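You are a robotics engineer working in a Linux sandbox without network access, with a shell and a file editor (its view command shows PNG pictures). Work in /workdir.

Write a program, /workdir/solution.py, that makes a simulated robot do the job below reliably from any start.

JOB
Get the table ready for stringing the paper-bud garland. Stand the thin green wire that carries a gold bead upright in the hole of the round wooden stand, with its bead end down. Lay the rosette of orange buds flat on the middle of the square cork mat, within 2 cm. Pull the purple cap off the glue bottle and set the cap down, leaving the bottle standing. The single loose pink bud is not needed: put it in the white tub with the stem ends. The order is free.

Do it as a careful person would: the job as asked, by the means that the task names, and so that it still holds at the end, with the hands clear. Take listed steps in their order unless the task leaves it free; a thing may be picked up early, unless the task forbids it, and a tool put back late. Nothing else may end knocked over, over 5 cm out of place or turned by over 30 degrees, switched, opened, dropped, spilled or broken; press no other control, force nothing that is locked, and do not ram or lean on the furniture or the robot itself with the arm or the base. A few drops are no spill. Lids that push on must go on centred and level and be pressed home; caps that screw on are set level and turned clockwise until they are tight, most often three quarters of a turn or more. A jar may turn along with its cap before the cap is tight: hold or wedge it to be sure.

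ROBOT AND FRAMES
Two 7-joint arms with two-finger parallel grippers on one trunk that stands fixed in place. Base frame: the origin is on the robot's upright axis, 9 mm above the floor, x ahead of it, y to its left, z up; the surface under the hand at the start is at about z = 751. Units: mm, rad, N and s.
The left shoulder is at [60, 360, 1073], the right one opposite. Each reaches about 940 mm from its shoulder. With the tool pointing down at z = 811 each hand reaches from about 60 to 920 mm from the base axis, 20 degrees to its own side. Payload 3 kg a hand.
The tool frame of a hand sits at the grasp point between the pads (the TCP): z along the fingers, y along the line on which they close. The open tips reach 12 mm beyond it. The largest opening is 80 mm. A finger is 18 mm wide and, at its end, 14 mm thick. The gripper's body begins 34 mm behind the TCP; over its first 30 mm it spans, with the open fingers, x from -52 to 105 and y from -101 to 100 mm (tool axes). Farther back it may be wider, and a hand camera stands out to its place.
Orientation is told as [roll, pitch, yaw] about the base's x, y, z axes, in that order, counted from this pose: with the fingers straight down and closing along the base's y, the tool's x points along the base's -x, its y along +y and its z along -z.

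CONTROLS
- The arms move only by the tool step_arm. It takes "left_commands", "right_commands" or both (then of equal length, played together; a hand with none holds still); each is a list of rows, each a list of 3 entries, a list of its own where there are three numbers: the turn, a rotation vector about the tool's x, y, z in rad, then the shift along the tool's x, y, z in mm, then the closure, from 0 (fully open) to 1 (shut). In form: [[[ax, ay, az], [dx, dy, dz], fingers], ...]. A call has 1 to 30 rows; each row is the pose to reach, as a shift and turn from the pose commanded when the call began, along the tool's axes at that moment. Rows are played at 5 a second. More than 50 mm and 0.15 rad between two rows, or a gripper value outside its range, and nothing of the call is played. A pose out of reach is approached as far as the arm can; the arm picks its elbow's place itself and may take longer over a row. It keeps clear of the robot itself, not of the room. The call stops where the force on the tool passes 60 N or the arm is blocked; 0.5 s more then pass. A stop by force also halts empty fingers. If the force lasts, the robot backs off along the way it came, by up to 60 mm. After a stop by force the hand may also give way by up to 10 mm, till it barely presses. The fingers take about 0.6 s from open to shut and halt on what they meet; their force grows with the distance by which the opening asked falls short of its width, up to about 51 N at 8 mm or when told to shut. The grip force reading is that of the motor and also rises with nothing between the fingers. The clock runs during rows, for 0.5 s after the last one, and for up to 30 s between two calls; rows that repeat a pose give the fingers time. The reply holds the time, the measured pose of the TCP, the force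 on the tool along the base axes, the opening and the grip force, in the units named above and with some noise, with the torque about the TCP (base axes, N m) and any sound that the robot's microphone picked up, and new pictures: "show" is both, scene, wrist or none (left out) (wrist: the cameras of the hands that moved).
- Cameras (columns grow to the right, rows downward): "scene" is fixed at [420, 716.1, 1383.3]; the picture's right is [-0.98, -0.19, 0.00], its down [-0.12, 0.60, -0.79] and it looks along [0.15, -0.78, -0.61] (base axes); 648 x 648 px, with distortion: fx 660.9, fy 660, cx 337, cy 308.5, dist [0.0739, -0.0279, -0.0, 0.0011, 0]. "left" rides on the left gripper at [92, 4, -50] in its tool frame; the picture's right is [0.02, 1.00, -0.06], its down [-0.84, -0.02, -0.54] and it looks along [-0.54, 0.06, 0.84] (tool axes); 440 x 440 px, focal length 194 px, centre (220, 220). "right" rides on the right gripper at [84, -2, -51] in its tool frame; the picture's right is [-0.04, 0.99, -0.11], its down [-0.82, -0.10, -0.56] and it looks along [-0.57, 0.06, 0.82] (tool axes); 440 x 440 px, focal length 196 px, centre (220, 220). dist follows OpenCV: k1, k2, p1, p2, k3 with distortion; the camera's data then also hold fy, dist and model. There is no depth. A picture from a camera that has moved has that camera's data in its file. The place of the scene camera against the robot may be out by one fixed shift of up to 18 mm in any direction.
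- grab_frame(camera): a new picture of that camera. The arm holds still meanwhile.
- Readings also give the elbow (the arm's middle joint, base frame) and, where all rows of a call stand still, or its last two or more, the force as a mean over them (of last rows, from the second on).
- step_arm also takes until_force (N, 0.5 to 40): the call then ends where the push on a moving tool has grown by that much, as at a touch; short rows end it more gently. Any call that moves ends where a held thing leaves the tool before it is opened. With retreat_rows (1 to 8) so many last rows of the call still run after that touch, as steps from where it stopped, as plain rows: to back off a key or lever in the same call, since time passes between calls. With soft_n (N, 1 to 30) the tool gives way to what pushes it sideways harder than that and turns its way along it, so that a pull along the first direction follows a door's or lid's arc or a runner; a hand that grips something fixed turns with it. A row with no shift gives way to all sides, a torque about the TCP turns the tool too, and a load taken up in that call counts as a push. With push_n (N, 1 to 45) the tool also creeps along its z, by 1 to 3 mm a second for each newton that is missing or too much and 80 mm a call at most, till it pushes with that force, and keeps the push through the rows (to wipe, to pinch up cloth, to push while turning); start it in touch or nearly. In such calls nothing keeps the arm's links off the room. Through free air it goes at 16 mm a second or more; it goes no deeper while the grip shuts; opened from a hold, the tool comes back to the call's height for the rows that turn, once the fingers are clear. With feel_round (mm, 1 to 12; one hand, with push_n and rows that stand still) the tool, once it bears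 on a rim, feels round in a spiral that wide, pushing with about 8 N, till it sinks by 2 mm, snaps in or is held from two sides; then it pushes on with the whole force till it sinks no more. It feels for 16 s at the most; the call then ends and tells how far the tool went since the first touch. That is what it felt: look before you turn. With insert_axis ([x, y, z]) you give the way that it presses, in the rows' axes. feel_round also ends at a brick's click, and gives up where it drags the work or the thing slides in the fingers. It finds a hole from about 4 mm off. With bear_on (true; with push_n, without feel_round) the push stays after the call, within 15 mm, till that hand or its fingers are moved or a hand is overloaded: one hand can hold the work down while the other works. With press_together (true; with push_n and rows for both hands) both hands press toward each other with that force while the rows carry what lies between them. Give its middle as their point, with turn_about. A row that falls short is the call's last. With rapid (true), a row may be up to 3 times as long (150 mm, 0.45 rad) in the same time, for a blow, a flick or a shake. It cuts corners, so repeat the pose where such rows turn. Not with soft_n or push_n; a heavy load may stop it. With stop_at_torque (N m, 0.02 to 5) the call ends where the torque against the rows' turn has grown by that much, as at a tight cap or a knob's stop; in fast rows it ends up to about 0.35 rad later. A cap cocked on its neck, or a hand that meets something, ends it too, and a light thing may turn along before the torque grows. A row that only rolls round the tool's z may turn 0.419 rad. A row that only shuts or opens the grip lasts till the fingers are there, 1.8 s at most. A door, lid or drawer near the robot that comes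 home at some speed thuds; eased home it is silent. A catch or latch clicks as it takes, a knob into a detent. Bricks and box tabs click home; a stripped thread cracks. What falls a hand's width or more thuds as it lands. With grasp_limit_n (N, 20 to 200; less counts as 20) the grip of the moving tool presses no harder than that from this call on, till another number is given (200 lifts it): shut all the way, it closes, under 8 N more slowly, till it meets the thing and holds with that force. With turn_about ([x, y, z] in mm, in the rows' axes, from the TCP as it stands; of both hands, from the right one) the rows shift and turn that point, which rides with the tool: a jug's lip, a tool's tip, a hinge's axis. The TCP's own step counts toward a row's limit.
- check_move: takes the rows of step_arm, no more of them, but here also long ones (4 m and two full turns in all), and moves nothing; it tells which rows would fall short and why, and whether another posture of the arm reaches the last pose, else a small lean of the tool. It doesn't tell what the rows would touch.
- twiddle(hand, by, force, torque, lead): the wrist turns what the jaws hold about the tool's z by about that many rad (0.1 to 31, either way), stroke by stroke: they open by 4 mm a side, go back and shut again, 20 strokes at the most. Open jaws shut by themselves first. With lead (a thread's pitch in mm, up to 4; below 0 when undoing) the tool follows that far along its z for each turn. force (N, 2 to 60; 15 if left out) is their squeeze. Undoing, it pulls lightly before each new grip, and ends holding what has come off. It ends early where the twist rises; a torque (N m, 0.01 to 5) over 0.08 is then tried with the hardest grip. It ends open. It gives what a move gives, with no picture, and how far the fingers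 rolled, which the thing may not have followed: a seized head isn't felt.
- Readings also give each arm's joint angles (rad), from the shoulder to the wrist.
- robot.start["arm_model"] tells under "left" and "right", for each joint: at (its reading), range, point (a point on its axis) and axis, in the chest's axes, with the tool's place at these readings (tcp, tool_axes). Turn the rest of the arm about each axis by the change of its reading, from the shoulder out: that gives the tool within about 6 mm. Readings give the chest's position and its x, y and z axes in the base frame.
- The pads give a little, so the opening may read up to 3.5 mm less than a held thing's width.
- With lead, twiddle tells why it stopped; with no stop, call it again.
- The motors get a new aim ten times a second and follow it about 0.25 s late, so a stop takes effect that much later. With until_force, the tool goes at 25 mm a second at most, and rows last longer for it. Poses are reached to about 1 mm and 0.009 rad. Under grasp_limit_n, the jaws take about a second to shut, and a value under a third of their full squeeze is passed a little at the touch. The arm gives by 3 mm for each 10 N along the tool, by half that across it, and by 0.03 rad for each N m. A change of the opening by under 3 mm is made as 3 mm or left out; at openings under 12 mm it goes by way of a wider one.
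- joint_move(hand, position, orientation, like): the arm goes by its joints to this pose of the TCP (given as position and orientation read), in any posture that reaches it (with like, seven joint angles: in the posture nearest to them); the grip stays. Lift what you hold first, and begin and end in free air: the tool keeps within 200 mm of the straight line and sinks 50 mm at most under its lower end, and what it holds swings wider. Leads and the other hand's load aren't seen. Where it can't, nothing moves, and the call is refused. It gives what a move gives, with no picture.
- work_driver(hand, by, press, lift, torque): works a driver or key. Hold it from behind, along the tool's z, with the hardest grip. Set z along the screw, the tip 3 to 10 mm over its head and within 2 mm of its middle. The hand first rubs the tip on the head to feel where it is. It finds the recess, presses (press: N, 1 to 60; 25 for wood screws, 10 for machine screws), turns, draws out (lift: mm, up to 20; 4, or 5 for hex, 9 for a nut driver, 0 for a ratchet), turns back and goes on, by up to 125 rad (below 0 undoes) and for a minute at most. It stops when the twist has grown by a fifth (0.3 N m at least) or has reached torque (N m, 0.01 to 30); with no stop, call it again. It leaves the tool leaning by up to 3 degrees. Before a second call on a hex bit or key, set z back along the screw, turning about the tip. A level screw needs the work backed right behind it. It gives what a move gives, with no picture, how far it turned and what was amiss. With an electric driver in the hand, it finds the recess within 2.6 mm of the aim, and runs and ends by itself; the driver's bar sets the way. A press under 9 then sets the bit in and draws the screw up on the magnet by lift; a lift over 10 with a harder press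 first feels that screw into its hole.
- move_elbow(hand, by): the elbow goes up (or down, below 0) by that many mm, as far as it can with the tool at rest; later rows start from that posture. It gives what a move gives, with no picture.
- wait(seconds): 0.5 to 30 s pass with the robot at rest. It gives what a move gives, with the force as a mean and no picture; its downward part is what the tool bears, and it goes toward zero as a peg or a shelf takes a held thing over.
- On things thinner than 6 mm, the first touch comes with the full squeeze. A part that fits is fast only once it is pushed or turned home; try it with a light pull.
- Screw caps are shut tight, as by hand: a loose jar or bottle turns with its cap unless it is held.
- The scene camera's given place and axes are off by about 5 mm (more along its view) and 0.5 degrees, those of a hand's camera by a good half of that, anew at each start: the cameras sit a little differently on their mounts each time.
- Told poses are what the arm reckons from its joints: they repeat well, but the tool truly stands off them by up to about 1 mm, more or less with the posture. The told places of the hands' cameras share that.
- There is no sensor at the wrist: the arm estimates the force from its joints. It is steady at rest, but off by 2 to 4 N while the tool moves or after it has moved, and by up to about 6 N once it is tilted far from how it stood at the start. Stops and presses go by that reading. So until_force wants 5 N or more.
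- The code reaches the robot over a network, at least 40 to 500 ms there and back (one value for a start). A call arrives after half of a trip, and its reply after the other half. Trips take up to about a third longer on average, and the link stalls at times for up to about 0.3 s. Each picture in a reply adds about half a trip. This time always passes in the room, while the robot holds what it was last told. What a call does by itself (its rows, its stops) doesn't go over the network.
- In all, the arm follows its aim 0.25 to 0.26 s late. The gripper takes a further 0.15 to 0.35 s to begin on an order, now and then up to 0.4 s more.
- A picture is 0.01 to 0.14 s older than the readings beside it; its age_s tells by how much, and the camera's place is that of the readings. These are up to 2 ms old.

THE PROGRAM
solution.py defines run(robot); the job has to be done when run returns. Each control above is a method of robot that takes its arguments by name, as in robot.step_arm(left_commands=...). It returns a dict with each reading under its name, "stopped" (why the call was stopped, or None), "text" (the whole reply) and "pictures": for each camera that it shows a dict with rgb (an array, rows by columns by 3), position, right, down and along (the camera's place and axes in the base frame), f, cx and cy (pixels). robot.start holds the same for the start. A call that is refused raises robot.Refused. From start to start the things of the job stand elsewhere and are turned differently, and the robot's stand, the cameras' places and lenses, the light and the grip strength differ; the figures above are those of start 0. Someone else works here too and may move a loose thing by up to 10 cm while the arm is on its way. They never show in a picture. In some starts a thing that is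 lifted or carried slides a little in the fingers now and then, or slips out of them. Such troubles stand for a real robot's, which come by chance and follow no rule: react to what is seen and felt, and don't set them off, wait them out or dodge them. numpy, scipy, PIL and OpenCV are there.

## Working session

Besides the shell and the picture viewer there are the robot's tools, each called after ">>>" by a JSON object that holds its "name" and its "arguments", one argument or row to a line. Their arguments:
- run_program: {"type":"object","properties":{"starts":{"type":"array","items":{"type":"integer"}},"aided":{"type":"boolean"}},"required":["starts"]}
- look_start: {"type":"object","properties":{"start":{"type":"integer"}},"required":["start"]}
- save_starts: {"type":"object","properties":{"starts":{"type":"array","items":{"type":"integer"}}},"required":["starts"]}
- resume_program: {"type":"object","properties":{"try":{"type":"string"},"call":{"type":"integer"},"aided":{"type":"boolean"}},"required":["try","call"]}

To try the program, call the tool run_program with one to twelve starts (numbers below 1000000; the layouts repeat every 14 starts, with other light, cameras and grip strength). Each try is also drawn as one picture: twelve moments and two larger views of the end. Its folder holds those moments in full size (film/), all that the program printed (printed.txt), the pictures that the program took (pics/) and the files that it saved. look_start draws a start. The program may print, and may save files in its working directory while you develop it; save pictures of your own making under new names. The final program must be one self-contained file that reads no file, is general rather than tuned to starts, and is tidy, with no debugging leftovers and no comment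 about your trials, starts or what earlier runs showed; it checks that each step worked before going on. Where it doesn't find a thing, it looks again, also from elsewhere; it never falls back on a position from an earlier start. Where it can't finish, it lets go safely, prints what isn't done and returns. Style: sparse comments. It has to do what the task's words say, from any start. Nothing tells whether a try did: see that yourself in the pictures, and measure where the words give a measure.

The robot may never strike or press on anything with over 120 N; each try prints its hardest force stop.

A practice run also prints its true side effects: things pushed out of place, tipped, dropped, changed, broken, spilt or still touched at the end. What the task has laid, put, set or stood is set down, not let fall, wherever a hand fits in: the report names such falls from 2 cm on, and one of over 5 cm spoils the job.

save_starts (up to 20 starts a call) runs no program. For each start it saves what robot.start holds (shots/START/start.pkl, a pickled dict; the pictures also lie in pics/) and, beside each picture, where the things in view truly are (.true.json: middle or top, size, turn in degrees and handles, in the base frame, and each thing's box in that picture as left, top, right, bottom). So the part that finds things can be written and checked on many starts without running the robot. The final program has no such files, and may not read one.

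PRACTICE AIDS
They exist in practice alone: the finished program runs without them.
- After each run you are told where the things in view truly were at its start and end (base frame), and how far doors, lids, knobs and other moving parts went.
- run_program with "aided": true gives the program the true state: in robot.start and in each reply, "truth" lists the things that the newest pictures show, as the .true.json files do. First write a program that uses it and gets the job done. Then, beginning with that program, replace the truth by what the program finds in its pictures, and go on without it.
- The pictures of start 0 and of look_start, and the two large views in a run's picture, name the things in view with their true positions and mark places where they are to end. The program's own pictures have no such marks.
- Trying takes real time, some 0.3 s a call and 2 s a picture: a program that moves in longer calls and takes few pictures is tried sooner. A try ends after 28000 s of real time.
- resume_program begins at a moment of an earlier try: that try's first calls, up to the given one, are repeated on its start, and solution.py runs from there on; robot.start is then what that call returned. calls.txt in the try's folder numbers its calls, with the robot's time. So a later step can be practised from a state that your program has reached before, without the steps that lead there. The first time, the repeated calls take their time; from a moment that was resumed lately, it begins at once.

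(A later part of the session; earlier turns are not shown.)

```bash
cd /workdir && sed -n 1,700p solution.py
```

```text
"""Gets the table ready for stringing the paper-bud garland.

Units are mm, N and degrees (joint angles: rad); places are in the base frame unless said otherwise.
"""
from collections import Counter
from contextlib import suppress
from dataclasses import dataclass, field, replace
from itertools import product

import cv2
import numpy as np
from scipy import ndimage
from scipy.optimize import least_squares
from scipy.spatial import cKDTree, distance_matrix
from scipy.spatial.transform import Rotation

UP = np.array([0., 0., 1.])
FINGERS_DOWN = np.diag([-1., 1., -1.])
ROUGH_TABLE_HEIGHT = 755.
MOUNT_SPREAD = np.array([3, 3, 3, .005, .005, .005])

# Nominal shapes; a profile lists (radius, height).
MAT_SIDE, MAT_TOP = 100, 6
STAND_RADIUS, STAND_TOP = 35, 28
TUB_SIZE, TUB_TOP, TUB_FLOOR = (102, 145), 32, 3
ROSETTE_RADIUS, ROSETTE_TOP = 26.5, 8
BUD_RADIUS = 3.5
WIRE_LENGTH, WIRE_WIDTH, WIRE_STUB, WIRE_SLOPE = 140, 1.33, 26, .046
BEAD_RADIUS, BEAD_LENGTH = 6, 9
BOTTLE_RADIUS, BOTTLE_TOP = 19.5, 128
BODY_PROFILE = ((17, 0), (19.5, 4), (19.5, 72), (17, 81), (11, 88))
COLLAR_PROFILE = ((10.5, 89), (10.5, 99), (6.5, 103))
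CAP_PROFILE = ((6.5, 104), (6.5, 108), (4.2, 128))
CAP_LENGTH, CAP_RADIUS = 24, 5.5
FAN_FOOT_RADIUS, FAN_RADIUS, FAN_TOP = 75, 110, 290


class Trouble(Exception):
    """A step did not work out."""


class Refusal(Trouble):
    """The robot would not make a move."""


class Touch(Trouble):
    """A hand met something."""


class Slip(Trouble):
    """A held thing seems to have left the fingers."""


def norm(v):
    return np.linalg.norm(v, axis=-1)


def unit(v):
    return v / np.maximum(norm(v), 1e-9)[..., None]


def ramp(x, low, high):
    return np.clip((x - low) / (high - low), 0, 1)


def turn(axis, degrees):
    return Rotation.from_euler(axis, degrees, degrees=True).as_matrix()


def heading(degrees):
    a = np.radians(degrees)
    return np.stack([np.cos(a), np.sin(a)], -1)


def bearing(v):
    return np.degrees(np.arctan2(v[..., 1], v[..., 0]))


def at(xy, z):
    xy = np.asarray(xy, float)[..., :2]
    return np.concatenate([xy, np.broadcast_to(z, xy.shape[:-1])[..., None]], -1)


def circles(radii, count=32):
    return np.multiply.outer(np.atleast_1d(radii), heading(np.arange(count) * 360 / count))


def square(half, count):
    return np.stack(np.meshgrid(*[np.linspace(-half, half, count)] * 2), -1).reshape(-1, 2)


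def lathe(profile):
    return np.vstack([at(circles(radius)[0], height) for radius, height in profile])


def slab(size, height, corner=0.):
    corners = np.array([[1, 1], [1, -1], [-1, 1], [-1, -1]]) * (np.array(size) / 2 - corner)
    return at((corners[:, None] + circles(corner, 16)).reshape(-1, 2), height)


def disc(radius):
    size = 2 * int(round(radius)) + 1
    return cv2.getStructuringElement(cv2.MORPH_ELLIPSE, (size, size))


def blobs(mask, least=1):
    """The (column, row) pixels of each connected patch."""
    count, labels, stats, _ = cv2.connectedComponentsWithStats(mask.astype(np.uint8))
    for k in range(1, count):
        x, y, w, h, area = stats[k]
        if area >= least:
            yield np.argwhere(labels[y:y + h, x:x + w] == k)[:, ::-1] + [x, y]


def sample(image, pixels):
    """Interpolated values at (column, row) places, zero outside the image."""
    pixels = np.asarray(pixels, np.float32)
    flat = pixels.reshape(-1, 2)
    padded = np.pad(flat, ((0, -len(flat) % 256), (0, 0))).reshape(-1, 256, 2)
    values = cv2.remap(image.astype(np.float32, copy=False), padded, None, cv2.INTER_LINEAR)
    return values.reshape(-1, *image.shape[2:])[:len(flat)].reshape(*pixels.shape[:-1], *image.shape[2:])


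class Grid:
    """Square cells over all the ground that the arms can get to."""

    def __init__(self, step):
        self.step, self.corner = step, np.array([60., -800.])
        self.xy = self.corner + step * np.stack(np.meshgrid(np.arange(1160 // step), np.arange(1700 // step)), -1)

    def cells(self, xy):
        return (xy[..., :2] - self.corner) / self.step

    def read(self, image, xy, *layer):
        cells = np.rint(self.cells(xy)).astype(int).clip(0, np.array(self.xy.shape[1::-1]) - 1)
        return image[(*layer, cells[..., 1], cells[..., 0])]


GRID = Grid(4)


# ---------------------------------------------------------------- pictures

class View:
    """One picture with its camera, and how much each of its pixels has of the colours that matter."""

    def __init__(self, picture, side, hand, mount, tint):
        self.side, self.hand = side, hand
        self.raw = picture['rgb'].astype(np.float32)
        self.told = np.array([picture[k] for k in ('position', 'right', 'down', 'along')], float)
        self.focal = np.array([picture['f'], picture.get('fy', picture['f'])], float)
        self.centre = np.array([picture['cx'], picture['cy']], float) - 0.5
        self.dist = np.array(picture.get('dist', np.zeros(5)), float)
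        self.remount(mount)
        self.recolour(tint)

    def recolour(self, tint):
        """Takes out the camera's colour cast, except from what is overexposed."""
        self.rgb = np.minimum(self.raw / (1 + np.float32(tint - 1) * ramp(self.raw, 255, 225)), 255)
        self.light = self.rgb.mean(2)
        r, g, b = cv2.split(self.rgb / (self.rgb.max(2, keepdims=True) + 10))
        self.blue = ramp(b - r, .3, .55) * ramp(g - r, .03, .15) * ramp(b - g, -.02, .08)
        self.solid = 1 - self.blue
        self.warm = ramp(r - b, .08, .25) * ramp(g - b, -.04, .04) * ramp(r - g, -.06, .02)
        self.purple = ramp(np.minimum(r, b) - g, .03, .14) * ramp(b - r, 0, .1) * ramp(b - g, .2, .35)
        self.violet = ramp(r - g, -.05, .04) * ramp(b - r, 0, .1) * ramp(b - g, .2, .35)
        self.pink = ramp(r - g, .06, .2) * ramp(b - g, -.08, .02) * ramp(b - r, .35, .15)
        self.green = ramp(g - r, .04, .16) * ramp(g - b, -.16, .02)
        self.gold = ramp(r - b, -.3, 0)
        self.pale = ramp(np.minimum(np.minimum(r, g), b), .45, .6)

    def remount(self, mount):
        """Corrects the camera's told pose by a shift and a turn in its own axes."""
        self.origin = self.told[0] + mount[:3] @ self.told[1:]
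        self.axes = Rotation.from_rotvec(mount[3:]).as_matrix() @ self.told[1:]

    def distort(self, n):
        if not self.dist.any():
            return n
        k1, k2, p1, p2, k3 = self.dist
        x, y = n[..., 0], n[..., 1]
        r = np.minimum(x * x + y * y, 1.)
        tangent = np.stack([2 * p1 * x * y + p2 * (r + 2 * x * x), p1 * (r + 2 * y * y) + 2 * p2 * x * y], -1)
        return n * (1 + r * (k1 + r * (k2 + r * k3)))[..., None] + tangent

    def project(self, points):
        c = (points - self.origin) @ self.axes.T
        pixels = self.distort(np.clip(c[..., :2] / np.maximum(c[..., 2:], 1.), -3, 3)) * self.focal + self.centre
        return np.where(c[..., 2:] > 1, pixels, -99.)

    def ray(self, pixels):
        n = goal = (np.asarray(pixels, float) - self.centre) / self.focal
        for _ in range(4 * self.dist.any()):
            n = n + goal - self.distort(n)
        return unit(at(n, 1.) @ self.axes)

    def on_plane(self, pixels, z):
        ray = self.ray(pixels)
        return (self.origin + ray * ((z - self.origin[2]) / np.minimum(ray[..., 2], -1e-3))[..., None])[..., :2]

    def read(self, image, points):
        return sample(image, self.project(points))

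    def framed(self, pixels):
        return ((pixels > 0) & (pixels < np.array(self.light.shape[::-1]) - 1)).all(-1)

    def pixel_size(self, point):
        return max((point - self.origin) @ self.axes[2], 1.) / self.focal[0]

    def cloth(self):
        """What is blue, without the open hand, which mirrors that colour."""
        eye, rays = self.hand.local(self.origin), self.ray(np.indices(self.blue.shape[::-1]).T) @ self.hand.axes
        _, y, z = cv2.split(eye - rays * eye[0] / np.minimum(rays[..., :1], -1e-3))
        return self.blue * ((z > 18) | (z > -18) & ((abs(y) < 33) | (abs(y) > 82 - z)))

    def spots(self, image, z, least, most):
        """The middle pixel and all pixels of each patch of that colour whose area, at that height, is in bounds."""
        for pixels in blobs(image > .4, 2):
            weights = image[pixels[:, 1], pixels[:, 0]]
            middle = np.average(pixels, 0, weights)
            point = at(self.on_plane(middle, z), z)
            area = weights.sum() * self.pixel_size(point) ** 2 * (self.ray(middle) @ self.axes[2])
            if 200 < norm(point[:2]) < 1100 and least < area < most:
                yield middle, pixels

    def islands(self, z, least, most):
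        """Middles of the things on the blue cloth whose half width is within the bounds."""
        cover = cv2.medianBlur((self.read(self.blue, at(GRID.xy, z)) < .5).astype(np.uint8), 3)
        width = cv2.distanceTransform(cover, cv2.DIST_L2, 5) * GRID.step
        peaks = (width >= cv2.dilate(width, disc(4)) - 2) & (width > least) & (width < most)
        return [GRID.corner + GRID.step * cells.mean(0) for cells in blobs(peaks)]

    def edges(self, points, image, reach, count=56):
        """Looks for the edge of a colour round the outline of a convex body: normals, distances, how clean."""
        hull = cv2.convexHull(self.project(points).astype(np.float32))[:, 0].astype(float)
        sides = np.roll(hull, -1, 0) - hull
        run = np.r_[0, np.cumsum(norm(sides))]
        marks = (np.arange(count) + .5) * run[-1] / count
        k = np.clip(np.searchsorted(run, marks) - 1, 0, len(hull) - 1)
        outline = hull[k] + unit(sides[k]) * (marks - run[k])[:, None]
        normals = unit(sides[k])[:, ::-1] * [1, -1]
        pixels = outline[:, None] + normals[:, None] * np.linspace(-reach, reach, 15)[:, None]
        values = sample(image, pixels)
        clean = (values[:, :2].mean(1) - values[:, -2:].mean(1) > .6) & self.framed(pixels).all(1)
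        return normals, (outline * normals).sum(1) + (values.mean(1) - .5) * 2 * reach * 15 / 14, clean

    def fit(self, parts, xy, z, yaw=None, reaches=(14, 8, 4, 3)):
        """Fits convex parts, each with its colour, to the picture: place, yaw and the share of outline matched."""
        def placed(points, guess):
            return points @ turn('z', guess[2]).T + at(guess[:2], z)

        def misfit(guess):
            return np.concatenate([(self.project(placed(points, guess)) @ normals.T).max(0) + guess[3] - distances
                                   for (points, _), (normals, distances, _) in zip(parts, found)])

        guess = np.array([*xy, yaw or 0., 0.])
        size = self.pixel_size(at(xy, z))
        for reach in reaches:
            found = [self.edges(placed(points, guess), image, max(2.5, min(reach, np.ptp(points[:, 0]) / 3) / size))
                     for points, image in parts]
            clean = np.concatenate([part[2] for part in found])
            if clean.mean() < .2:
                return guess[:2], guess[2], 0.
            stiffness = np.array([.02, .02, 9. if yaw is None else .02, 1.5])
            start = guess * [1, 1, 1, 0]
            guess = least_squares(lambda g: np.r_[misfit(g)[clean], (g - start) * stiffness], guess,
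                                  loss='soft_l1', f_scale=.7, max_nfev=6).x
        matched = clean & (abs(misfit(guess)) < 1 + .8 / size)
        return guess[:2], guess[2], matched.mean() * ramp(abs(guess[3]), 2.5 + 2 / size, 1.2 + 1.5 / size)


# ---------------------------------------------------------------- finding the things

FINE_YAWS = np.arange(0, 360, .5)


@dataclass
class Thing:
    kind: str
    xy: np.ndarray
    yaw: float = 0.
    base: float = 0.
    score: float = 1.
    fallen: bool = False
    view: View = field(default=None, repr=False)

    def agrees(self, other):
        parallel = not self.fallen or abs(heading(self.yaw) @ heading(other.yaw)) > .9
        return norm(self.xy - other.xy) < 25 and self.fallen == other.fallen and parallel

    def covers(self, xy, size):
        return (abs((xy - self.xy) @ turn('z', self.yaw)[:2, :2]) < np.divide(size, 2)).all(-1)


def bed(view, xy, known):
    """The height and the colour of what a small thing would lie on at that place."""
    if 'tub' in known and known['tub'].covers(xy, np.subtract(TUB_SIZE, 8)):
        return TUB_FLOOR, np.maximum(view.pale, view.blue)
    if 'mat' in known and known['mat'].covers(xy, MAT_SIDE + 6):
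        return MAT_TOP, np.maximum(view.warm, view.blue)
    return 0, view.blue


def corner_yaw(view, xy, z, folds, radius):
    cover = view.read(view.solid, at(xy + circles(radius + np.array([-4, 0, 4]), 72), z)).mean(0)
    return -np.degrees(np.angle(np.fft.fft(cover)[folds])) / folds


def last_known(kind, known):
    return [(known[kind].xy, known[kind].yaw)] if kind in known else []


def find_mat(view, table, known):
    shape, z = np.vstack([slab((MAT_SIDE, MAT_SIDE), height) for height in (0, MAT_TOP)]), table + MAT_TOP
    guesses = [(xy, corner_yaw(view, xy, z, 4, 58) + 45) for xy in view.islands(z, 40, 62)]
    for xy, yaw in guesses + last_known('mat', known):
        if view.read(view.warm, at(xy + circles((33, 40)), z)).mean() > .45:
            xy, yaw, score = view.fit([(shape, view.solid)], xy, table, yaw)
            yield Thing('mat', xy, yaw, 0, score)


def find_tub(view, table, known):
    """Its shaded walls may look like the cloth. Cloth beside both long sides tells it from a wider tray."""
    rim, z = slab(TUB_SIZE, TUB_TOP, 12), table + TUB_TOP
    shape = np.vstack([rim, slab(np.subtract(TUB_SIZE, 22), 0, 12)])
    flank = square(1, 7) * (8, 48) + (TUB_SIZE[0] / 2 + 15, 0)
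    guesses = [(xy, corner_yaw(view, xy, z, 2, 66) + 90) for xy in view.islands(z - 8, 42, 74)]
    for xy, yaw in guesses + last_known('tub', known):
        if view.read(view.pale, at(xy + circles((15, 25, 35)), z)).mean() > .5:
            xy, yaw, _ = whole = view.fit([(shape, view.solid)], xy, table, yaw, (18, 14, 8, 4, 3))
            xy, yaw, score = max(whole, view.fit([(rim, view.pale)], xy, table, yaw), key=lambda fit: fit[2])
            cloth = view.read(view.blue, at([flank, -flank], 0.) @ turn('z', -yaw) + at(xy, z)).mean(1).min()
            yield Thing('tub', xy, yaw, 0, score * (.6 + .4 * ramp(cloth, .03, .15)))


def find_stand(view, table, known):
    shape = lathe(((STAND_RADIUS, 0), (STAND_RADIUS, STAND_TOP)))
    for xy in view.islands(table + STAND_TOP / 2, 28, 48) + [xy for xy, _ in last_known('stand', known)]:
        xy, _, score = view.fit([(shape, view.solid)], xy, table)
        top = at(xy + circles((10, 16, 22, 28)), table + STAND_TOP)
        light = view.read(view.light, top)
        plain = np.mean(abs(light - np.median(light)) < .25 * np.median(light))
        yield Thing('stand', xy, 0, 0, score * ramp(plain, .4, .8) * (.7 + .3 * view.read(view.warm, top).mean()))


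def find_bottle(view, table, known):
    for top, height in ((COLLAR_PROFILE + CAP_PROFILE, 103), (COLLAR_PROFILE, 96)):
        parts = [(lathe(BODY_PROFILE), view.solid), (lathe(top), view.violet)]
        for middle, _ in view.spots(view.violet, table + height, 100, 1200):
< truncated lines 350-418 >
...n blobs((green >= cv2.dilate(green, disc(5))) & (green > .05)):
        middle = GRID.corner + GRID.step * cells.mean(0)
        base, ground = bed(view, middle, known)
        z = table + base + ROSETTE_TOP / 2
        if view.read(ground, at(middle + circles((34, 38)), z)).mean() < .3:
            continue
        for reader in (rosette_on_cloth, rosette_on_cork)[:1 + (base == MAT_TOP)]:
            xy, yaw, score = reader(view, middle, z)
            around = view.read(ground, at(xy + circles((32, 36)), z)).mean()
            yield Thing('rosette', xy, yaw, base, score * ramp(around, .3, .7))


def apart(xy, known, *kinds):
    reaches = {'rosette': ROSETTE_RADIUS + 6, 'bud': BUD_RADIUS + 6}
    return np.all([norm(xy - known[kind].xy) > reaches[kind] for kind in kinds if kind in known], 0)


def find_bud(view, table, known):
    """The place is that of the head, the yaw points along the stem."""
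    yaws = np.arange(0, 360, 4.)
    for middle, _ in view.spots(view.pink, table + BUD_RADIUS, 8, 160):
        base, ground = bed(view, view.on_plane(middle, table + BUD_RADIUS), known)
        z = table + base + BUD_RADIUS
        xy = view.on_plane(middle, z)
        colours = view.read(view.rgb, at(xy + circles((1, 9, 11, 13, 15, 17, 19, 21), len(yaws)), z))
        red, green, blue = colours.transpose(2, 0, 1) / (colours.max(-1) + 10)
        magenta, stem = (red + blue) / 2 - green, (green - np.maximum(red, blue))[1:].mean(0)
        head = magenta[0].mean() - np.percentile(magenta[1], 85)
        stem -= np.maximum(np.roll(stem, 8), np.roll(stem, -8))
        yaw = bearing(np.maximum(stem - .6 * stem.max(), 0) @ heading(yaws))
        around = view.read(ground, at(xy + circles((11, 15, 20)), z)).mean()
        score = ramp(head, .04, .14) * ramp(stem.max(), .04, .12) * ramp(around, .5, .8)
        score *= ramp(view.read(view.warm, at(xy + circles((.5, 2)), z)).mean(), .7, .3)
        yield Thing('bud', xy, yaw, base, score * apart(xy, known, 'rosette'))


def thin_lines(view, image, bead, first, last):
    """How clearly a thin dark line runs toward the bead, between those distances from it, at each of the yaws."""
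    run = np.arange(first, last, 2.)
    line = at(bead[:2] - circles(run, len(FINE_YAWS)), bead[2] - run[:, None] * WIRE_SLOPE)
    side = at(heading(FINE_YAWS + 90), 0.) * (1.5 + 1.7 * view.pixel_size(bead))
    left, centre, right = (view.read(image, line + k * side) for k in (-1, 0, 1))
    dips = np.clip((np.minimum(left, right) - centre) / (centre + 40), -.1, .15).mean(0)
    return ndimage.gaussian_filter1d(dips - np.median(dips), 1, mode='wrap')


def wires_on_cloth(view, table, known):
    z = table + BEAD_RADIUS
    for middle, _ in view.spots(view.gold, z, 20, 200):
        xy = view.on_plane(middle, z)
        dips = thin_lines(view, view.rgb[..., 2], at(xy, z), WIRE_STUB + 4, WIRE_LENGTH - WIRE_STUB - 6)
        yaw = FINE_YAWS[dips.argmax()]
        line = xy - np.outer(np.arange(30, 62, 2), heading(yaw))
        side = heading(yaw + 90) * (1.5 + 1.7 * view.pixel_size(at(xy, z)))
        around = view.read(view.blue, at(xy + circles((11, 15)), z)).mean()
        along = view.read(view.blue, at([line + side, line - side], z)).mean()
        shine = view.read(view.warm, at(xy + circles((1, 3)), z)).mean()
        score = ramp(dips.max(), .008, .035) * ramp(around, .5, .85) * ramp(along, .4, .8) * ramp(shine, 0, .2)
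        yield Thing('wire', xy, yaw, 0, score * apart(xy, known, 'rosette', 'bud'))


def fallen_wires(view, table, known):
    """Wires on any ground near the last known place: a warm patch of strong contrast, with a line through it."""
    last, end = known['wire'], WIRE_LENGTH - WIRE_STUB
    places = (last.xy + square(150, 201)).reshape(201, 201, 2)
    light, warm = (view.read(image, at(places, table + BEAD_RADIUS)) for image in (view.light, view.warm))
    usual = cv2.medianBlur(light.astype(np.uint8), 17)
    odd = cv2.GaussianBlur(abs(light - usual) / (usual + 30.), (0, 0), 2.2) * cv2.GaussianBlur(warm, (0, 0), 1.5)
    odd *= (odd >= cv2.dilate(odd, disc(3))) & (norm(places - last.xy) < (30 if last.score else 150))
    odd *= apart(places, known, 'rosette', 'bud')
    not_green = view.rgb[..., ::2].max(2)
    for k in np.argsort(-odd, None)[:min(12, np.count_nonzero(odd > .08))]:
        pixel = view.project(at(places.reshape(-1, 2)[k], table + BEAD_RADIUS))
        base, _ = bed(view, view.on_plane(pixel, table + MAT_TOP + BEAD_RADIUS), known)
        z = table + base + BEAD_RADIUS
        xy = view.on_plane(pixel, z)
        stub, shaft, beyond = (thin_lines(view, not_green, at(xy, z), *stretch)
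                               for stretch in ((2 - WIRE_STUB, -8), (10, end - 2), (end + 6, end + 26)))
        dips = shaft + .25 * stub - .4 * beyond.clip(0)
        score = .74 * np.tanh(36 * dips.max() * np.sqrt(odd.flat[k]))
        yield Thing('wire', xy, FINE_YAWS[dips.argmax()], base, score, fallen=True)


def find_wire(view, table, known):
    """The place is that of the bead, the yaw points from the far end toward it."""
    found = list(wires_on_cloth(view, table, known))
    if 'wire' in known and view.origin[2] < table + 235 and not any(wire.score > .45 for wire in found):
        return sorted(fallen_wires(view, table, known), key=lambda wire: wire.score)[-1:]
    return found


def find_hole(view, table, stand):
    """The place of the dark spot with wood all round it in the middle of the stand; None if the wire hides it."""
    places = stand.xy + square(7, 57)
    rings = at(places[:, None, None] + circles((.5, 1.2, 2.5, 4.5), 12), table + STAND_TOP)
    red, green = view.read(view.rgb[..., 0], rings), view.read(view.green, rings)
    dark = 1 - red[:, :2].mean((1, 2)) / (np.percentile(red[:, 3] + 255 * green[:, 3], 20, axis=1) + 1)
    dark *= green[:, :2].mean((1, 2)) < .15
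    if dark.max() < .35 or green[dark.argmax(), 2].max() > .4:
        return None
    return np.average(places, 0, (dark - .7 * dark.max()).clip(0) * (norm(places - places[dark.argmax()]) < 3))


def find_held_wire(view, bead, way):
    """The tip of the wire in the fingers and the way toward it, or None; bead and way say what is expected.

    The long end runs up the picture, and its width tells how close to the camera it passes.
    """
    red, green, blue = cv2.split(view.rgb)
    root = bead - BEAD_LENGTH / 2 * way
    column, row = view.project(root)

    def pixels(start, slope, rise):
        return np.stack(np.broadcast_arrays(start + slope * rise, row - rise), -1)

    starts, slopes = column + np.arange(-10, 10, .5), np.arange(-.7, .7, .007)
    cover = sample(view.green, pixels(starts[:, None, None], slopes[:, None], np.arange(20, row - 4, 4))).mean(-1)
    i, k = np.unravel_index(cover.argmax(), cover.shape)
    start, slope, rises = starts[i], slopes[k], np.arange(20, row - 2)
    top = rises[np.cumsum(sample(view.green, pixels(start, slope, rises)) - .6).argmax()]
    if top < .4 * row:
        return None
    into_green = np.tanh(3 * cv2.Sobel(cv2.blur(view.green, (5, 5)), cv2.CV_32F, 1, 0))
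    contrast = into_green * norm(cv2.Sobel(view.rgb, cv2.CV_32F, 1, 0))
    for _ in range(2):
        starts, slopes = start + np.arange(-3, 3, .1), slope + np.arange(-.16, .16, .0005)
        ridge = sample(green - np.maximum(red, blue), pixels(starts[:, None], slope, np.arange(15, 45))).mean(1)
        start, sides = starts[ndimage.gaussian_filter1d(ridge, 10, mode='nearest').argmax()], []
        for side in (-1, 1):
            edge = sample(-side * contrast, pixels(start + 1.4 * side, slopes[:, None], np.arange(top / 3, top - 2)))
            sides.append((start + 1.4 * side, slopes[edge.mean(1).argmax()]))
        slope = (sides[0][1] + sides[1][1]) / 2

    left, right, middle = (view.ray(pixels(*line, .75 * top)) for line in (*sides, (start, slope)))
    width = norm(unit(np.cross(left, way)) - unit(np.cross(right, way)))
    upper = view.origin + middle * WIRE_WIDTH / max(width, .01) / norm(np.cross(middle, way))
    rays = view.ray(pixels(start, slope, np.arange(-11, 11, .25)))
    roots = view.origin + rays * (((root - view.origin) @ way) / (rays @ way))[:, None]
    ahead = unit(roots[-1] - roots[0])
    rings = roots[:, None] + (circles((3.1, 5, 6.6)) @ [ahead, np.cross(way, ahead)])[:, None]
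    face, rim, beyond = view.read(np.log(red + 20), rings)
    root = roots[np.argmax(np.percentile(face - rim, 35, axis=1) + .3 * (beyond - rim)[:, np.arange(-4, 5)].mean(1))]
    way = unit(root - upper)
    return root + (WIRE_STUB + BEAD_LENGTH / 2) * way, way


def shows_wire_standing(view, table, stand):
    slopes = at(square(.16, 65), 1.)
    lines = at(stand.xy, table + STAND_TOP) + slopes[:, None, None] * np.linspace(82, 112, 32)[:, None]
    return view.read(view.green, lines).mean(1).max() > .55


@dataclass
class Kind:
    finder: callable
    outline: np.ndarray
    height: int
    margin: int = 2
    symmetry: int = 0
    middle: float = None


KINDS = {
    'mat': Kind(find_mat, slab((MAT_SIDE, MAT_SIDE), 0)[:, :2], MAT_TOP + 1, symmetry=90, middle=MAT_TOP / 2),
    'tub': Kind(find_tub, slab(TUB_SIZE, 0, 12)[:, :2], TUB_TOP + 2, symmetry=180),
    'stand': Kind(find_stand, circles(STAND_RADIUS)[0], STAND_TOP + 2, middle=STAND_TOP / 2),
    'bottle': Kind(find_bottle, circles(BOTTLE_RADIUS)[0], BOTTLE_TOP + 8, margin=8),
    'rosette': Kind(find_rosette, circles(ROSETTE_RADIUS)[0], 15, symmetry=45, middle=ROSETTE_TOP / 2),
    'bud': Kind(find_bud, np.array([[-3., 0], [26, 0]]), 9, margin=5, symmetry=360, middle=BUD_RADIUS),
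    'wire': Kind(find_wire, np.array([[WIRE_STUB, 0.], [WIRE_STUB - WIRE_LENGTH, 0]]), 13, 6, 360, BEAD_RADIUS),
    'cap': Kind(find_cap, circles(10)[0], CAP_LENGTH + 2),
    'standing wire': Kind(None, circles(8)[0], WIRE_LENGTH + 20, margin=8),
    'fan': Kind(None, circles(FAN_RADIUS)[0], FAN_TOP),
}


# ---------------------------------------------------------------- the arms

@dataclass
class Pose:
    """One pose of a tool, or an array of them."""
    position: np.ndarray
    axes: np.ndarray

    def __getitem__(self, index):
        return Pose(self.position[index], self.axes[index])

    def moved(self, shift):
        return Pose(self.position + shift, self.axes)

    def raised(self, by):
        return self.moved(by * UP)

    def backed(self, by):
        return self.moved(-by * self.axes[..., 2])

    def turned(self, rotation, about):
        return Pose(about + rotation @ (self.position - about), rotation @ self.axes)

    def place(self, points):
        return self.position[..., None, :] + points @ np.swapaxes(self.axes, -1, -2)

    def local(self, points):
        return (points - self.position) @ self.axes

    def rotation_to(self, other):
        """Rotation vectors in this pose's own axes."""
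        return Rotation.from_matrix(np.swapaxes(self.axes, -1, -2) @ other.axes).as_rotvec()


def tool(position, yaw=0., lean=0., spin=0.):
    """The fingers point down, leaning toward the yaw; without spin the camera is on the lower side."""
    return Pose(np.array(position, float), turn('z', yaw) @ turn('y', -lean) @ FINGERS_DOWN @ turn('z', spin))


def stack(poses):
    poses = [stack(pose) if isinstance(pose, (list, tuple)) else pose for pose in poses]
    return Pose(np.array([pose.position for pose in poses]), np.array([pose.axes for pose in poses]))


def box(*spans):
    ticks = [np.linspace(low, high, int(np.ceil((high - low) / 23)) + 1) for low, high in spans]
    return np.stack(np.meshgrid(*ticks), -1).reshape(-1, 3)


def finger_points(opening):
    finger = box((-9, 9), (opening / 2, opening / 2 + 14), (-34, 12))
    return np.vstack([finger, finger * [1, -1, 1]])


HAND_POINTS = np.vstack([box((-23, 23), (-101, 101), (-100, -36)), box((-32, 32), (-40, 40), (-105, -85)),
                         box((-52, -52), (-16, 16), (-74, -44)), box((62, 62), (-62, 62), (-145, -125)),
                         box((78, 98), (-18, 18), (-90, -47)), box((112, 112), (-18, 18), (-90, -58)),
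                         box((45, 70), (-12, 12), (-115, -85))])
BALL = np.vstack([-UP, UP, *[at(circles(np.cos(a), 8)[0], np.sin(a)) for a in (-.8, 0, .8)]])
# Balls that make up the forearm: toward the elbow, to the inner side, radius.
FOREARM = np.array([[0, 78, 60], [0, 40, 60], [0, 0, 56], [70, 92, 40], [120, 85, 40], [180, 50, 54], [230, 0, 62]])
HOME_JOINTS, STRETCHED = np.array([0, .3, 0, 2, 0, 1, 0]), .55
SEEDS = np.array([[0, .5, 0, 2, roll, .8, spin] for roll in (-1.5, 0, 1.5) for spin in (-2.6, -.8, 1)])


def filled(postures, step):
    return np.vstack([np.linspace(a, b, int(norm(a - b) / step) + 2) for a, b in zip(postures, postures[1:])])


class Chain:
    """The kinematics of one arm, for many postures at a time."""

    def __init__(self, model, chest):
        self.rest = np.array(model['at'])
        self.low, self.high = np.array(model['range']).T
        self.points = chest.place(np.array(model['point']))
        self.hinges = unit(np.array(model['axis']) @ chest.axes.T)
        axes = Rotation.from_matrix(chest.axes @ np.array(model['tool_axes']).T).as_matrix()
        self.tool = Pose(chest.place(np.array([model['tcp']]))[0], axes)
        self.shoulder = self.points[0]

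    def forward(self, joints):
        """The tool's poses, and a point and the direction of each joint's axis."""
        rotation, shift = np.tile(np.eye(3), (len(joints), 1, 1)), np.zeros((len(joints), 3))
        points, hinges = [], []
        for point, hinge, angle in zip(self.points, self.hinges, (joints - self.rest).T[..., None, None]):
            points.append(rotation @ point + shift)
            hinges.append(rotation @ hinge)
            cross = np.cross(np.eye(3), hinge)
            rotation = rotation @ (np.eye(3) + np.sin(angle) * cross + (1 - np.cos(angle)) * cross @ cross)
            shift = points[-1] - rotation @ point
        pose = Pose(rotation @ self.tool.position + shift, rotation @ self.tool.axes)
        return pose, np.stack(points, 1), np.stack(hinges, 1)

    def inverse(self, goal, joints, steps=50):
        """Damped least squares, elbow up and off the joint limits: the postures and whether they get there."""
        for left in range(steps, -1, -1):
            pose, points, hinges = self.forward(joints)
            twist = Rotation.from_matrix(goal.axes @ np.swapaxes(pose.axes, 1, 2)).as_rotvec()
            error = np.c_[(goal.position - pose.position) / 300, twist]
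            if not left:
                return joints, norm(error) < .004
            lever = np.concatenate([np.cross(hinges, pose.position[:, None] - points) / 300, hinges], 2)
            jacobian = np.swapaxes(lever, 1, 2)
            solver = lever @ np.linalg.inv(jacobian @ lever + (.02 if left > 15 else .002) * np.eye(6))
            pull = .6 * (np.maximum(self.low + .35 - joints, 0) - np.maximum(joints - self.high + .35, 0))
            pull[:, 2] -= .15 * joints[:, 2]
```

```bash
cd /workdir && sed -n 700,1130p solution.py
```

```text
            pull[:, 2] -= .15 * joints[:, 2]
            pull *= left > 10
            step = (solver @ (error[..., None] - jacobian @ pull[..., None]))[..., 0] + pull
            step /= np.maximum(1, abs(step).max(1, keepdims=True) / .35)
            joints = np.clip(joints + step, self.low + .03, self.high - .03)

    def solve(self, goal, seed):
        joints, reached = self.inverse(stack([goal]), seed[None])
        if not reached[0]:
            raise Trouble('a pose is out of reach')
        return joints[0]

    def room(self, joints):
        return np.minimum(joints - self.low, self.high - joints)

    def strain(self, joints):
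        """What speaks against a posture: joints near their limits, a singular wrist, a stretched or low elbow."""
        cramped = (ramp(self.room(joints), .45, .03) ** 2).sum(-1)
        singular = ramp(np.hypot(np.cos(joints[..., 4]), joints[..., 5] + .12), .5, .1)
        return 30 * cramped + 60 * singular + 8 * joints[..., 2] ** 2 + 10 * ramp(joints[..., 3], 1., .4)

    def link_points(self, joints):
        """Points on the wrist and on the forearm, with room for the arm's own choice of its elbow."""
        pose, points, hinges = self.forward(joints)
        along = hinges[:, 4] * np.sign(self.hinges[4] @ (self.points[3] - self.points[5]))
        inward = hinges[:, 5] * -np.sign(self.shoulder[1])
        forearm = points[:, 5, None] + FOREARM[:, :1] * along[:, None] + FOREARM[:, 1:2] * inward[:, None]
        knuckle = (forearm[:, :1] - pose.position[:, None]) @ pose.axes
        swung = np.concatenate([pose.place(knuckle @ turn('z', angle)) for angle in (-30, 30)], 1)
        balls = (pose.place(np.outer((-135, -180, -225, -250), UP))[:, :, None] + 52 * BALL,
                 forearm[:, :, None] + FOREARM[:, 2, None, None] * BALL, swung[:, :, None] + FOREARM[0, 2] * BALL)
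        return np.concatenate(balls, 1).reshape(len(joints), -1, 3)


class Link:
    """The robot, with its latest readings."""

    def __init__(self, robot):
        self.robot, self.readings = robot, robot.start

    def call(self, control, **arguments):
        try:
            self.readings = control(**arguments)
        except self.robot.Refused as refusal:
            raise Refusal(f'a move was refused: {refusal}') from None
        return self.readings['stopped']

    def play(self, rows, **options):
        return self.call(self.robot.step_arm, **{arm.side + '_commands': r for arm, r in rows.items()}, **options)


class Arm:
    def __init__(self, link, side):
        self.link, self.side = link, side
        self.outward = 1 if side == 'left' else -1
        chest = Pose(np.array(link.readings['chest position']), np.array(link.readings['chest axes']).T)
        self.chain = Chain(link.readings['arm_model'][side], chest)
        self.opening, self.closed = 80., False
        self.load = self.parked_neighbour = None
        self.missed = []

    def reading(self, name):
        return np.array(self.link.readings[f'{self.side}_{name}'], float)

    @property
    def pose(self):
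        axes = Rotation.from_euler('xyz', self.reading('orientation')).as_matrix() @ FINGERS_DOWN
        return Pose(self.reading('position'), axes)

    @property
    def joints(self):
        return self.reading('joint angles')

    @property
    def gap(self):
        return float(self.reading('finger_gap'))

    def outline(self):
        return np.vstack([self.pose.place(HAND_POINTS), self.chain.link_points(self.joints[None])[0]])

    def stands_like(self, joints):
        return abs(self.joints - joints).max() < .4

    def reaches(self, pose):
        joints, reached = self.chain.inverse(stack([pose]), self.joints[None])
        return reached[0] and joints[0, 3] > STRETCHED

    def row(self, rotation=(0., 0., 0.), shift=(0., 0., 0.), opening=None):
        return [[*map(float, rotation)], [*map(float, shift)], 1 - (opening or self.opening) / 80]

    def line(self, goal, pace, count=1):
        rotation, shift = self.pose.rotation_to(goal), self.pose.local(goal.position)
        count = int(np.ceil(max(count, norm(shift) / pace, norm(rotation) / .13)))
        return [self.row(rotation * k / count, shift * k / count) for k in range(1, count + 1)]

    def heed(self, stopped):
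        if stopped:
            kind = Touch if 'as much as was asked' in stopped else Slip if 'left the tool' in stopped else Trouble
            if kind is Trouble:
                self.missed.append(self.pose)
            raise kind(f'the {self.side} hand {stopped.split(";")[0]}')

    def play(self, rows, **options):
        self.heed(self.link.play({self: rows}, **options))

    def move(self, goal, pace=40, **options):
        """Goes straight to the pose, the slower the more its joints have to turn."""
        bend = abs(self.chain.inverse(stack([goal]), self.joints[None], 10)[0] - self.joints).max()
        while len(rows := self.line(goal, pace, min(1 + bend / .08, 20))) > 29:
            before = self.pose.position
            self.play(rows[:29], **options)
            if norm(self.pose.position - before) < pace:
                self.miss(goal)
        self.play(rows + rows[-1:], **options)
        if norm(self.pose.position - goal.position) > 2.5:
            self.play(self.line(goal, pace)[:30], **options)
        if norm(self.pose.position - goal.position) > 6 or norm(self.pose.rotation_to(goal)) > .06:
            self.miss(goal)

    def miss(self, goal):
        self.missed.append(goal)
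        raise Trouble(f'the {self.side} hand fell short of a pose')

    def rise(self, height):
        """Goes up to that height, or as near it as the arm reaches."""
        poses = (self.pose.raised(by) for by in np.arange(height - self.pose.position[2], 10, -20))
        if pose := next(filter(self.reaches, poses), None):
            self.move(pose)

    def settle(self, goal):
        """Goes to the pose as exactly as the arm can; it makes no move at all for a very small step."""
        self.move(goal.raised(2), 10)
        for height in (0, 2, 0):
            if norm((self.pose.position - goal.position)[:2]) > .4:
                self.move(goal.raised(height), 10)

    def swing(self, joints):
        """Turns the joints straight to the posture."""
        goal = self.chain.forward(joints[None])[0][0]
        angles = Rotation.from_matrix(goal.axes @ FINGERS_DOWN).as_euler('xyz')
        try:
            self.heed(self.link.call(self.link.robot.joint_move, hand=self.side, position=goal.position.tolist(),
                                     orientation=angles.tolist(), like=joints.tolist()))
        except Refusal:
            path = self.chain.forward(filled([self.joints, joints], .04)[1:])[0]
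            for part in np.array_split(np.arange(len(path.position)), len(path.position) // 25 + 1):
                self.play([self.row(self.pose.rotation_to(path[k]), self.pose.local(path[k].position)) for k in part])
        if norm(self.pose.position - goal.position) > 25:
            self.miss(goal)

    def nudge(self, shift, pace=10):
        """Shifts the tool and leaves its turn as it is."""
        count = max(1, int(np.ceil(norm(shift) / pace)))
        rows = [self.row(shift=shift @ self.pose.axes * k / count) for k in range(1, count + 1)]
        self.play(rows + rows[-1:])

    def feel(self, shift, force=5, pace=1):
        """Shifts the tool slowly; tells whether it met something."""
        count = min(30, int(np.ceil(norm(shift) / pace)))
        rows = [self.row(shift=shift @ self.pose.axes * k / count) for k in range(1, count + 1)]
        try:
            self.play(rows, until_force=force)
        except Touch:
            return True
        return False

    def open(self, opening=80., gently=False):
        self.opening, self.closed, self.load = opening, False, None
        self.link.play({self: [self.row(opening=min(self.gap + 6, opening))] * 3 * gently + [self.row()] * 2})
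        if self.gap < opening - 6:
            self.link.play({self: [self.row()] * 3})

    def shut(self, force, opening=0.):
        self.opening, self.closed = opening, True
        self.play([self.row()] * 4, grasp_limit_n=force)
        return self.gap

    def pinch(self, opening):
        """Closes on a soft thing, whose giving way may be taken for a slip; lets go if the jaws close much too far."""
        before, self.opening, self.closed = self.opening, opening, True
        self.link.play({self: [self.row()] * 4})
        if self.gap < opening - 4.5:
            self.open(before)
            raise Slip('the jaws closed too far')
        if self.gap < opening - 1.5:
            self.opening = self.gap


# ---------------------------------------------------------------- what is in the way

LEVELS = np.array([0, 7, 14, 24, 36, 70, 110, 160, 220, 290])
SCRAP_HEIGHT, CLUTTER_HEIGHT, TALL = 4, 27, 36
SLIM = ('bud', 'wire', 'cap')


def footprint(thing, margin):
    points = KINDS[thing.kind].outline @ turn('z', thing.yaw)[:2, :2].T + thing.xy
    points = (points[:, None] + circles(margin, 12)).reshape(-1, 2)
    return cv2.convexHull(np.rint(GRID.cells(points)).astype(np.int32))


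class Ground:
    """The clutter besides the known things. Where a picture shows the cloth, the air in front of it is empty."""

    def __init__(self, views, table, things):
        layers = np.array([at(GRID.xy, table + level) for level in LEVELS])
        self.empty = np.max([view.read(view.cloth(), layers) > .5 for view in views], 0)
        cloth = max(blobs(cv2.erode(self.empty[0].astype(np.uint8), disc(1))), key=len, default=None)
        if cloth is None:
            raise Trouble('the table is not to be seen')
        top = cv2.fillConvexPoly(np.zeros(GRID.xy.shape[:2], np.uint8), cv2.convexHull(cloth.astype(np.int32)), 1)
        self.inset = cv2.distanceTransform(top, cv2.DIST_L2, 5) * GRID.step
        patches = ndimage.label(~self.empty[0])[0]
        self.empty |= np.isin(patches, patches[top == 0]) & (self.inset < 45) & (norm(GRID.xy) < 600)
        heights = np.where(self.empty.any(0), LEVELS[self.empty.argmax(0)], CLUTTER_HEIGHT)
        self.heights = heights.clip(0, CLUTTER_HEIGHT).astype(np.uint8)
        for thing in things:
            if thing.kind not in SLIM:
                cv2.fillConvexPoly(self.heights, footprint(thing, 14), 0)
        bulky = cv2.morphologyEx(self.heights, cv2.MORPH_OPEN, disc(5))
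        for thing in things:
            cv2.fillConvexPoly(self.heights, footprint(thing, 14), 0)
        self.heights = np.maximum(self.heights, bulky)
        half_width = cv2.distanceTransform(np.sign(self.heights), cv2.DIST_L2, 5) * GRID.step
        for columns, rows in map(np.transpose, blobs(self.heights > 0)):
            points = at(GRID.xy[rows, columns], table)
            pale = sum(view.read(view.pale - .75 * view.solid, points).sum() for view in views) > 0
            if np.median(self.heights[rows, columns]) <= 14 or pale and half_width[rows, columns].max() < 19:
                self.heights[rows, columns] = SCRAP_HEIGHT
        self.fans = self.find_fans()

    def find_fans(self):
        """The desk fan is the one tall thing about; it is known by its round foot near the table's edge."""
        cloth = self.empty[0] & (self.inset > 0)
        places = GRID.xy[~cloth & (self.inset > 20) & (self.inset < 170)]
        inside, around = (GRID.read(cloth, places[:, None, None] + circles(FAN_FOOT_RADIUS + offsets)).mean((1, 2))
                          for offsets in np.array([(-45, -20, -9), (2, 7, 13)]))
        scores = around - 2 * inside
        return [Thing('fan', places[k]) for k in np.argsort(scores)[-1:] if scores[k] > .42]


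class Obstacles:
    """A height map of the clutter and of some of the known things."""

    def __init__(self, ground, table, things, clutter_height=CLUTTER_HEIGHT):
        self.table, self.empty = table, ground.empty
        heights = ground.heights.clip(0, clutter_height).astype(np.int16)
        for thing in sorted([*things, *ground.fans], key=lambda thing: KINDS[thing.kind].height):
            kind = KINDS[thing.kind]
            cv2.fillConvexPoly(heights, footprint(thing, kind.margin), int(kind.height + thing.base))
        self.room = cv2.distanceTransform((heights == 0).astype(np.uint8), cv2.DIST_L2, 5) * GRID.step
        self.room = np.minimum(self.room, ground.inset - 30)
        self.exact, self.near, self.wide = (cv2.dilate(heights, disc(radius)).astype(float) for radius in (0, 2, 7))

    def body_hazard(self, points):
        """A cost for each set of points; infinite where they would strike something."""
        z = points[..., 2] - self.table
        level = np.searchsorted(LEVELS, z).clip(0, len(LEVELS) - 1)
        unseen = (z > TALL) & (z < LEVELS[-1]) & ~GRID.read(self.empty, points, level)
        cost = 60 * (z < GRID.read(self.wide, points) + 12).mean(-1) + 6 * unseen.mean(-1)
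        return np.where((z < GRID.read(self.near, points) + 4).any(-1), np.inf, cost)

    def tip_hazard(self, points):
        """The same for fingers and what they hold, which may come down to the table and close to low things."""
        z = points[..., 2] - self.table
        exact, near, wide = (GRID.read(heights, points) for heights in (self.exact, self.near, self.wide))
        scraping = (near > 0) & (z < near)
        cost = 10 * scraping.any(-1) + 100 * scraping.mean(-1) + 6 * ((wide > 0) & (z < wide)).mean(-1)
        cost += 30 * ((exact > SCRAP_HEIGHT) & (z < exact)).any(-1)
        return np.where((scraping & (near > TALL)).any(-1) | (z < -8).any(-1), np.inf, cost)

    def hand_hazard(self, poses, tips):
        return self.body_hazard(poses.place(HAND_POINTS)) + self.tip_hazard(poses.place(tips))

    def highest(self, start, end, radius):
        """The height of what lies along a straight way of that half width."""
        way = np.linspace(start, end, int(norm(end - start) / 6) + 2)
        return GRID.read(self.near, way[:, None, None] + circles((0, radius / 2, radius), 16)).max()


@dataclass
class Leg:
    """One arm's part in each of a number of options: the poses to go through, first to last."""
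    arm: Arm
    routes: list
    obstacles: Obstacles
    opening: float
    least_bend: float = .8

    def rate(self, poses):
        """The cost and the postures for each of these routes."""
        chain, (count, length) = self.arm.chain, poses.position.shape[:2]
        index = np.repeat(np.arange(count), len(SEEDS))
        joints, reached = chain.inverse(poses[index, -1], np.tile(SEEDS, (count, 1)))
        cost, postures = np.where(reached, 0., np.inf), np.repeat(joints[:, None], length, 1)
        for k in reversed(range(length)):
            live = np.flatnonzero(np.isfinite(cost))
            if not len(live):
                break
            later = postures[live, min(k + 1, length - 1)]
            joints, reached = chain.inverse(poses[index[live], k], later, 22)
            postures[live, k] = joints
            jump = abs(joints - later).max(1)
            reached &= joints[:, 3] > self.least_bend
            cost[live] += np.where(reached & (jump < 1.2), chain.strain(joints) / length + 8 * jump ** 2, np.inf)
            links = chain.link_points(joints)
            cost[live] += self.obstacles.body_hazard(links)
            body = np.concatenate([links[:, ::5], poses[index[live], k].raised(40).place(HAND_POINTS[::3])], 1)
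            room = self.arm.parked_neighbour.query(body, distance_upper_bound=120)[0].min(1)
            cost[live] += np.where(room > 35, 20 * ramp(room, 120, 35), np.inf)
        cost += .7 * abs(postures[:, 0] - self.arm.joints).sum(1)
        cost += 60 * ramp(chain.room(postures).min((1, 2)), .14, .03)
        best = cost.reshape(count, -1).argmin(1) + np.arange(count) * len(SEEDS)
        return cost[best], postures[best]


@dataclass
class Plan:
    cost: float
    option: int
    legs: tuple
    postures: list

    @property
    def arm(self):
        return self.legs[0].arm

    @property
    def start(self):
        return self.postures[0][0]

    @property
    def route(self):
        return self.legs[0].routes[self.option]


def choose(costs, *legs):
    """The cheapest option that all the arms can go through, or None."""
    costs = np.array(costs, float)
    if not len(costs):
        return None
    poses = [stack(leg.routes) for leg in legs]
    for leg, pose in zip(legs, poses):
        costs += leg.obstacles.hand_hazard(pose, finger_points(leg.opening)).sum(1)
        for missed in leg.arm.missed:
            alike = ramp((pose.axes * missed.axes).sum((2, 3)), 2, 3)
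            costs += 40 * (alike * ramp(norm(pose.position - missed.position), 100, 0)).max(1)
        for back, reach in ((0, 941), (207, 815)):
            costs[(norm(pose.backed(back).position - leg.arm.chain.shoulder) > reach).any(1)] = np.inf
    order = [k for k in np.argsort(costs) if np.isfinite(costs[k])][:240]
    best = None
    for first in range(0, len(order), 20):
        batch = order[first:first + 20]
        if best and best.cost < costs[batch[0]] + 12:
            break
        rated = [leg.rate(pose[batch]) for leg, pose in zip(legs, poses)]
        totals = costs[batch] + sum(cost for cost, _ in rated)
        k = totals.argmin()
        if totals[k] < (best.cost if best else np.inf):
            best = Plan(totals[k], batch[k], legs, [postures[k] for _, postures in rated])
    return best


def cheapest(plans):
    return min(filter(None, plans), key=lambda plan: plan.cost, default=None)


def thinned(chain, stops, slack):
    """As few of the postures as keep the tool that near to its way."""
    def strays(part):
        ways = (chain.forward(filled(postures, .015))[0].position for postures in (part, [part[0], part[-1]]))
        offsets = distance_matrix(*ways)
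        return max(offsets.min(0).max(), offsets.min(1).max()) > slack

    kept = [0]
    while (first := kept[-1]) < len(stops) - 1:
        lasts = range(len(stops) - 1, first + 1, -1)
        kept.append(next((last for last in lasts if not strays(stops[first:last + 1])), first + 1))
    return [stops[k] for k in kept]


def way_round(arm, goal, obstacles, tips, other, floor):
    """The postures of a clear way to the goal, as low as may be but not under the floor's height, or None.

    The tool turns as it would if the joints went straight to their goals, which keeps them off their limits.
    Straight over both ends the air is taken to be free.
    """
    def clear(stops):
        joints = filled(stops, .025)
        path = chain.forward(joints)[0]
        astray = [norm((path.position - end.position)[:, :2]) + 100 * norm(end.rotation_to(path)) for end in ends]
        checked = np.minimum(*astray) > 12
        if not checked.any():
            return True
        body = np.concatenate([path[checked].place(HAND_POINTS), chain.link_points(joints[checked])], 1)
        ahead = path[checked].place(tips)
        return (np.isfinite(obstacles.body_hazard(body)).all() and (obstacles.tip_hazard(ahead) < 10).all()
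                and ahead[..., 2].min() > min(obstacles.table + 10, ends.place(tips)[..., 2].min())
                and neighbour.query(body[:, ::3], distance_upper_bound=20)[0].min() > 20)

    chain, neighbour = arm.chain, cKDTree(other.outline())
    direct = np.linspace(arm.joints, goal, 12)
    swept = chain.forward(direct)[0]
    ends = swept[[0, -1]]
    for places in (np.linspace(*ends.position, len(direct)), swept.position):
        raised = direct
        for height in obstacles.table + floor + np.array([0, 30, 60, 90, 120, 160, 220, 300]):
            higher, reached = chain.inverse(Pose(at(places, places[:, 2].clip(height)), swept.axes), raised, 10)
            raised = np.where(reached[:, None], higher, raised)
            if clear(stops := [direct[0], *raised, goal]):
                fewer = (thinned(chain, stops, slack) for slack in (8 + floor / 14, 7))
                return next(filter(clear, fewer), stops)[1:]
    return None


# ---------------------------------------------------------------- keeping track of the table

# Where the left hand looks from: x, y, height over the table, yaw, lean. The right hand mirrors it.
NEAR, FAR = (520, 190, 270, 0, -20), (720, 170, 350, 0, -5)
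OUTWARD, INWARD = (600, 210, 250, 70, -15), (600, 180, 250, -85, -10)
CLOSE_IN, OUTER, FAR_INWARD = (400, 170, 230, 0, -20), (560, 400, 260, 0, -10), (740, 170, 340, -50, -5)
PARKED = (390, 500, 320, 0, 0)


class Scene:
    """The height of the table and the places of the things, as the hands' cameras show them."""

    def __init__(self, link, arms):
        self.link, self.arms = link, arms
        self.table, self.felt = ROUGH_TABLE_HEIGHT, False
        self.mounts = {arm.side: np.zeros(6) for arm in arms}
```

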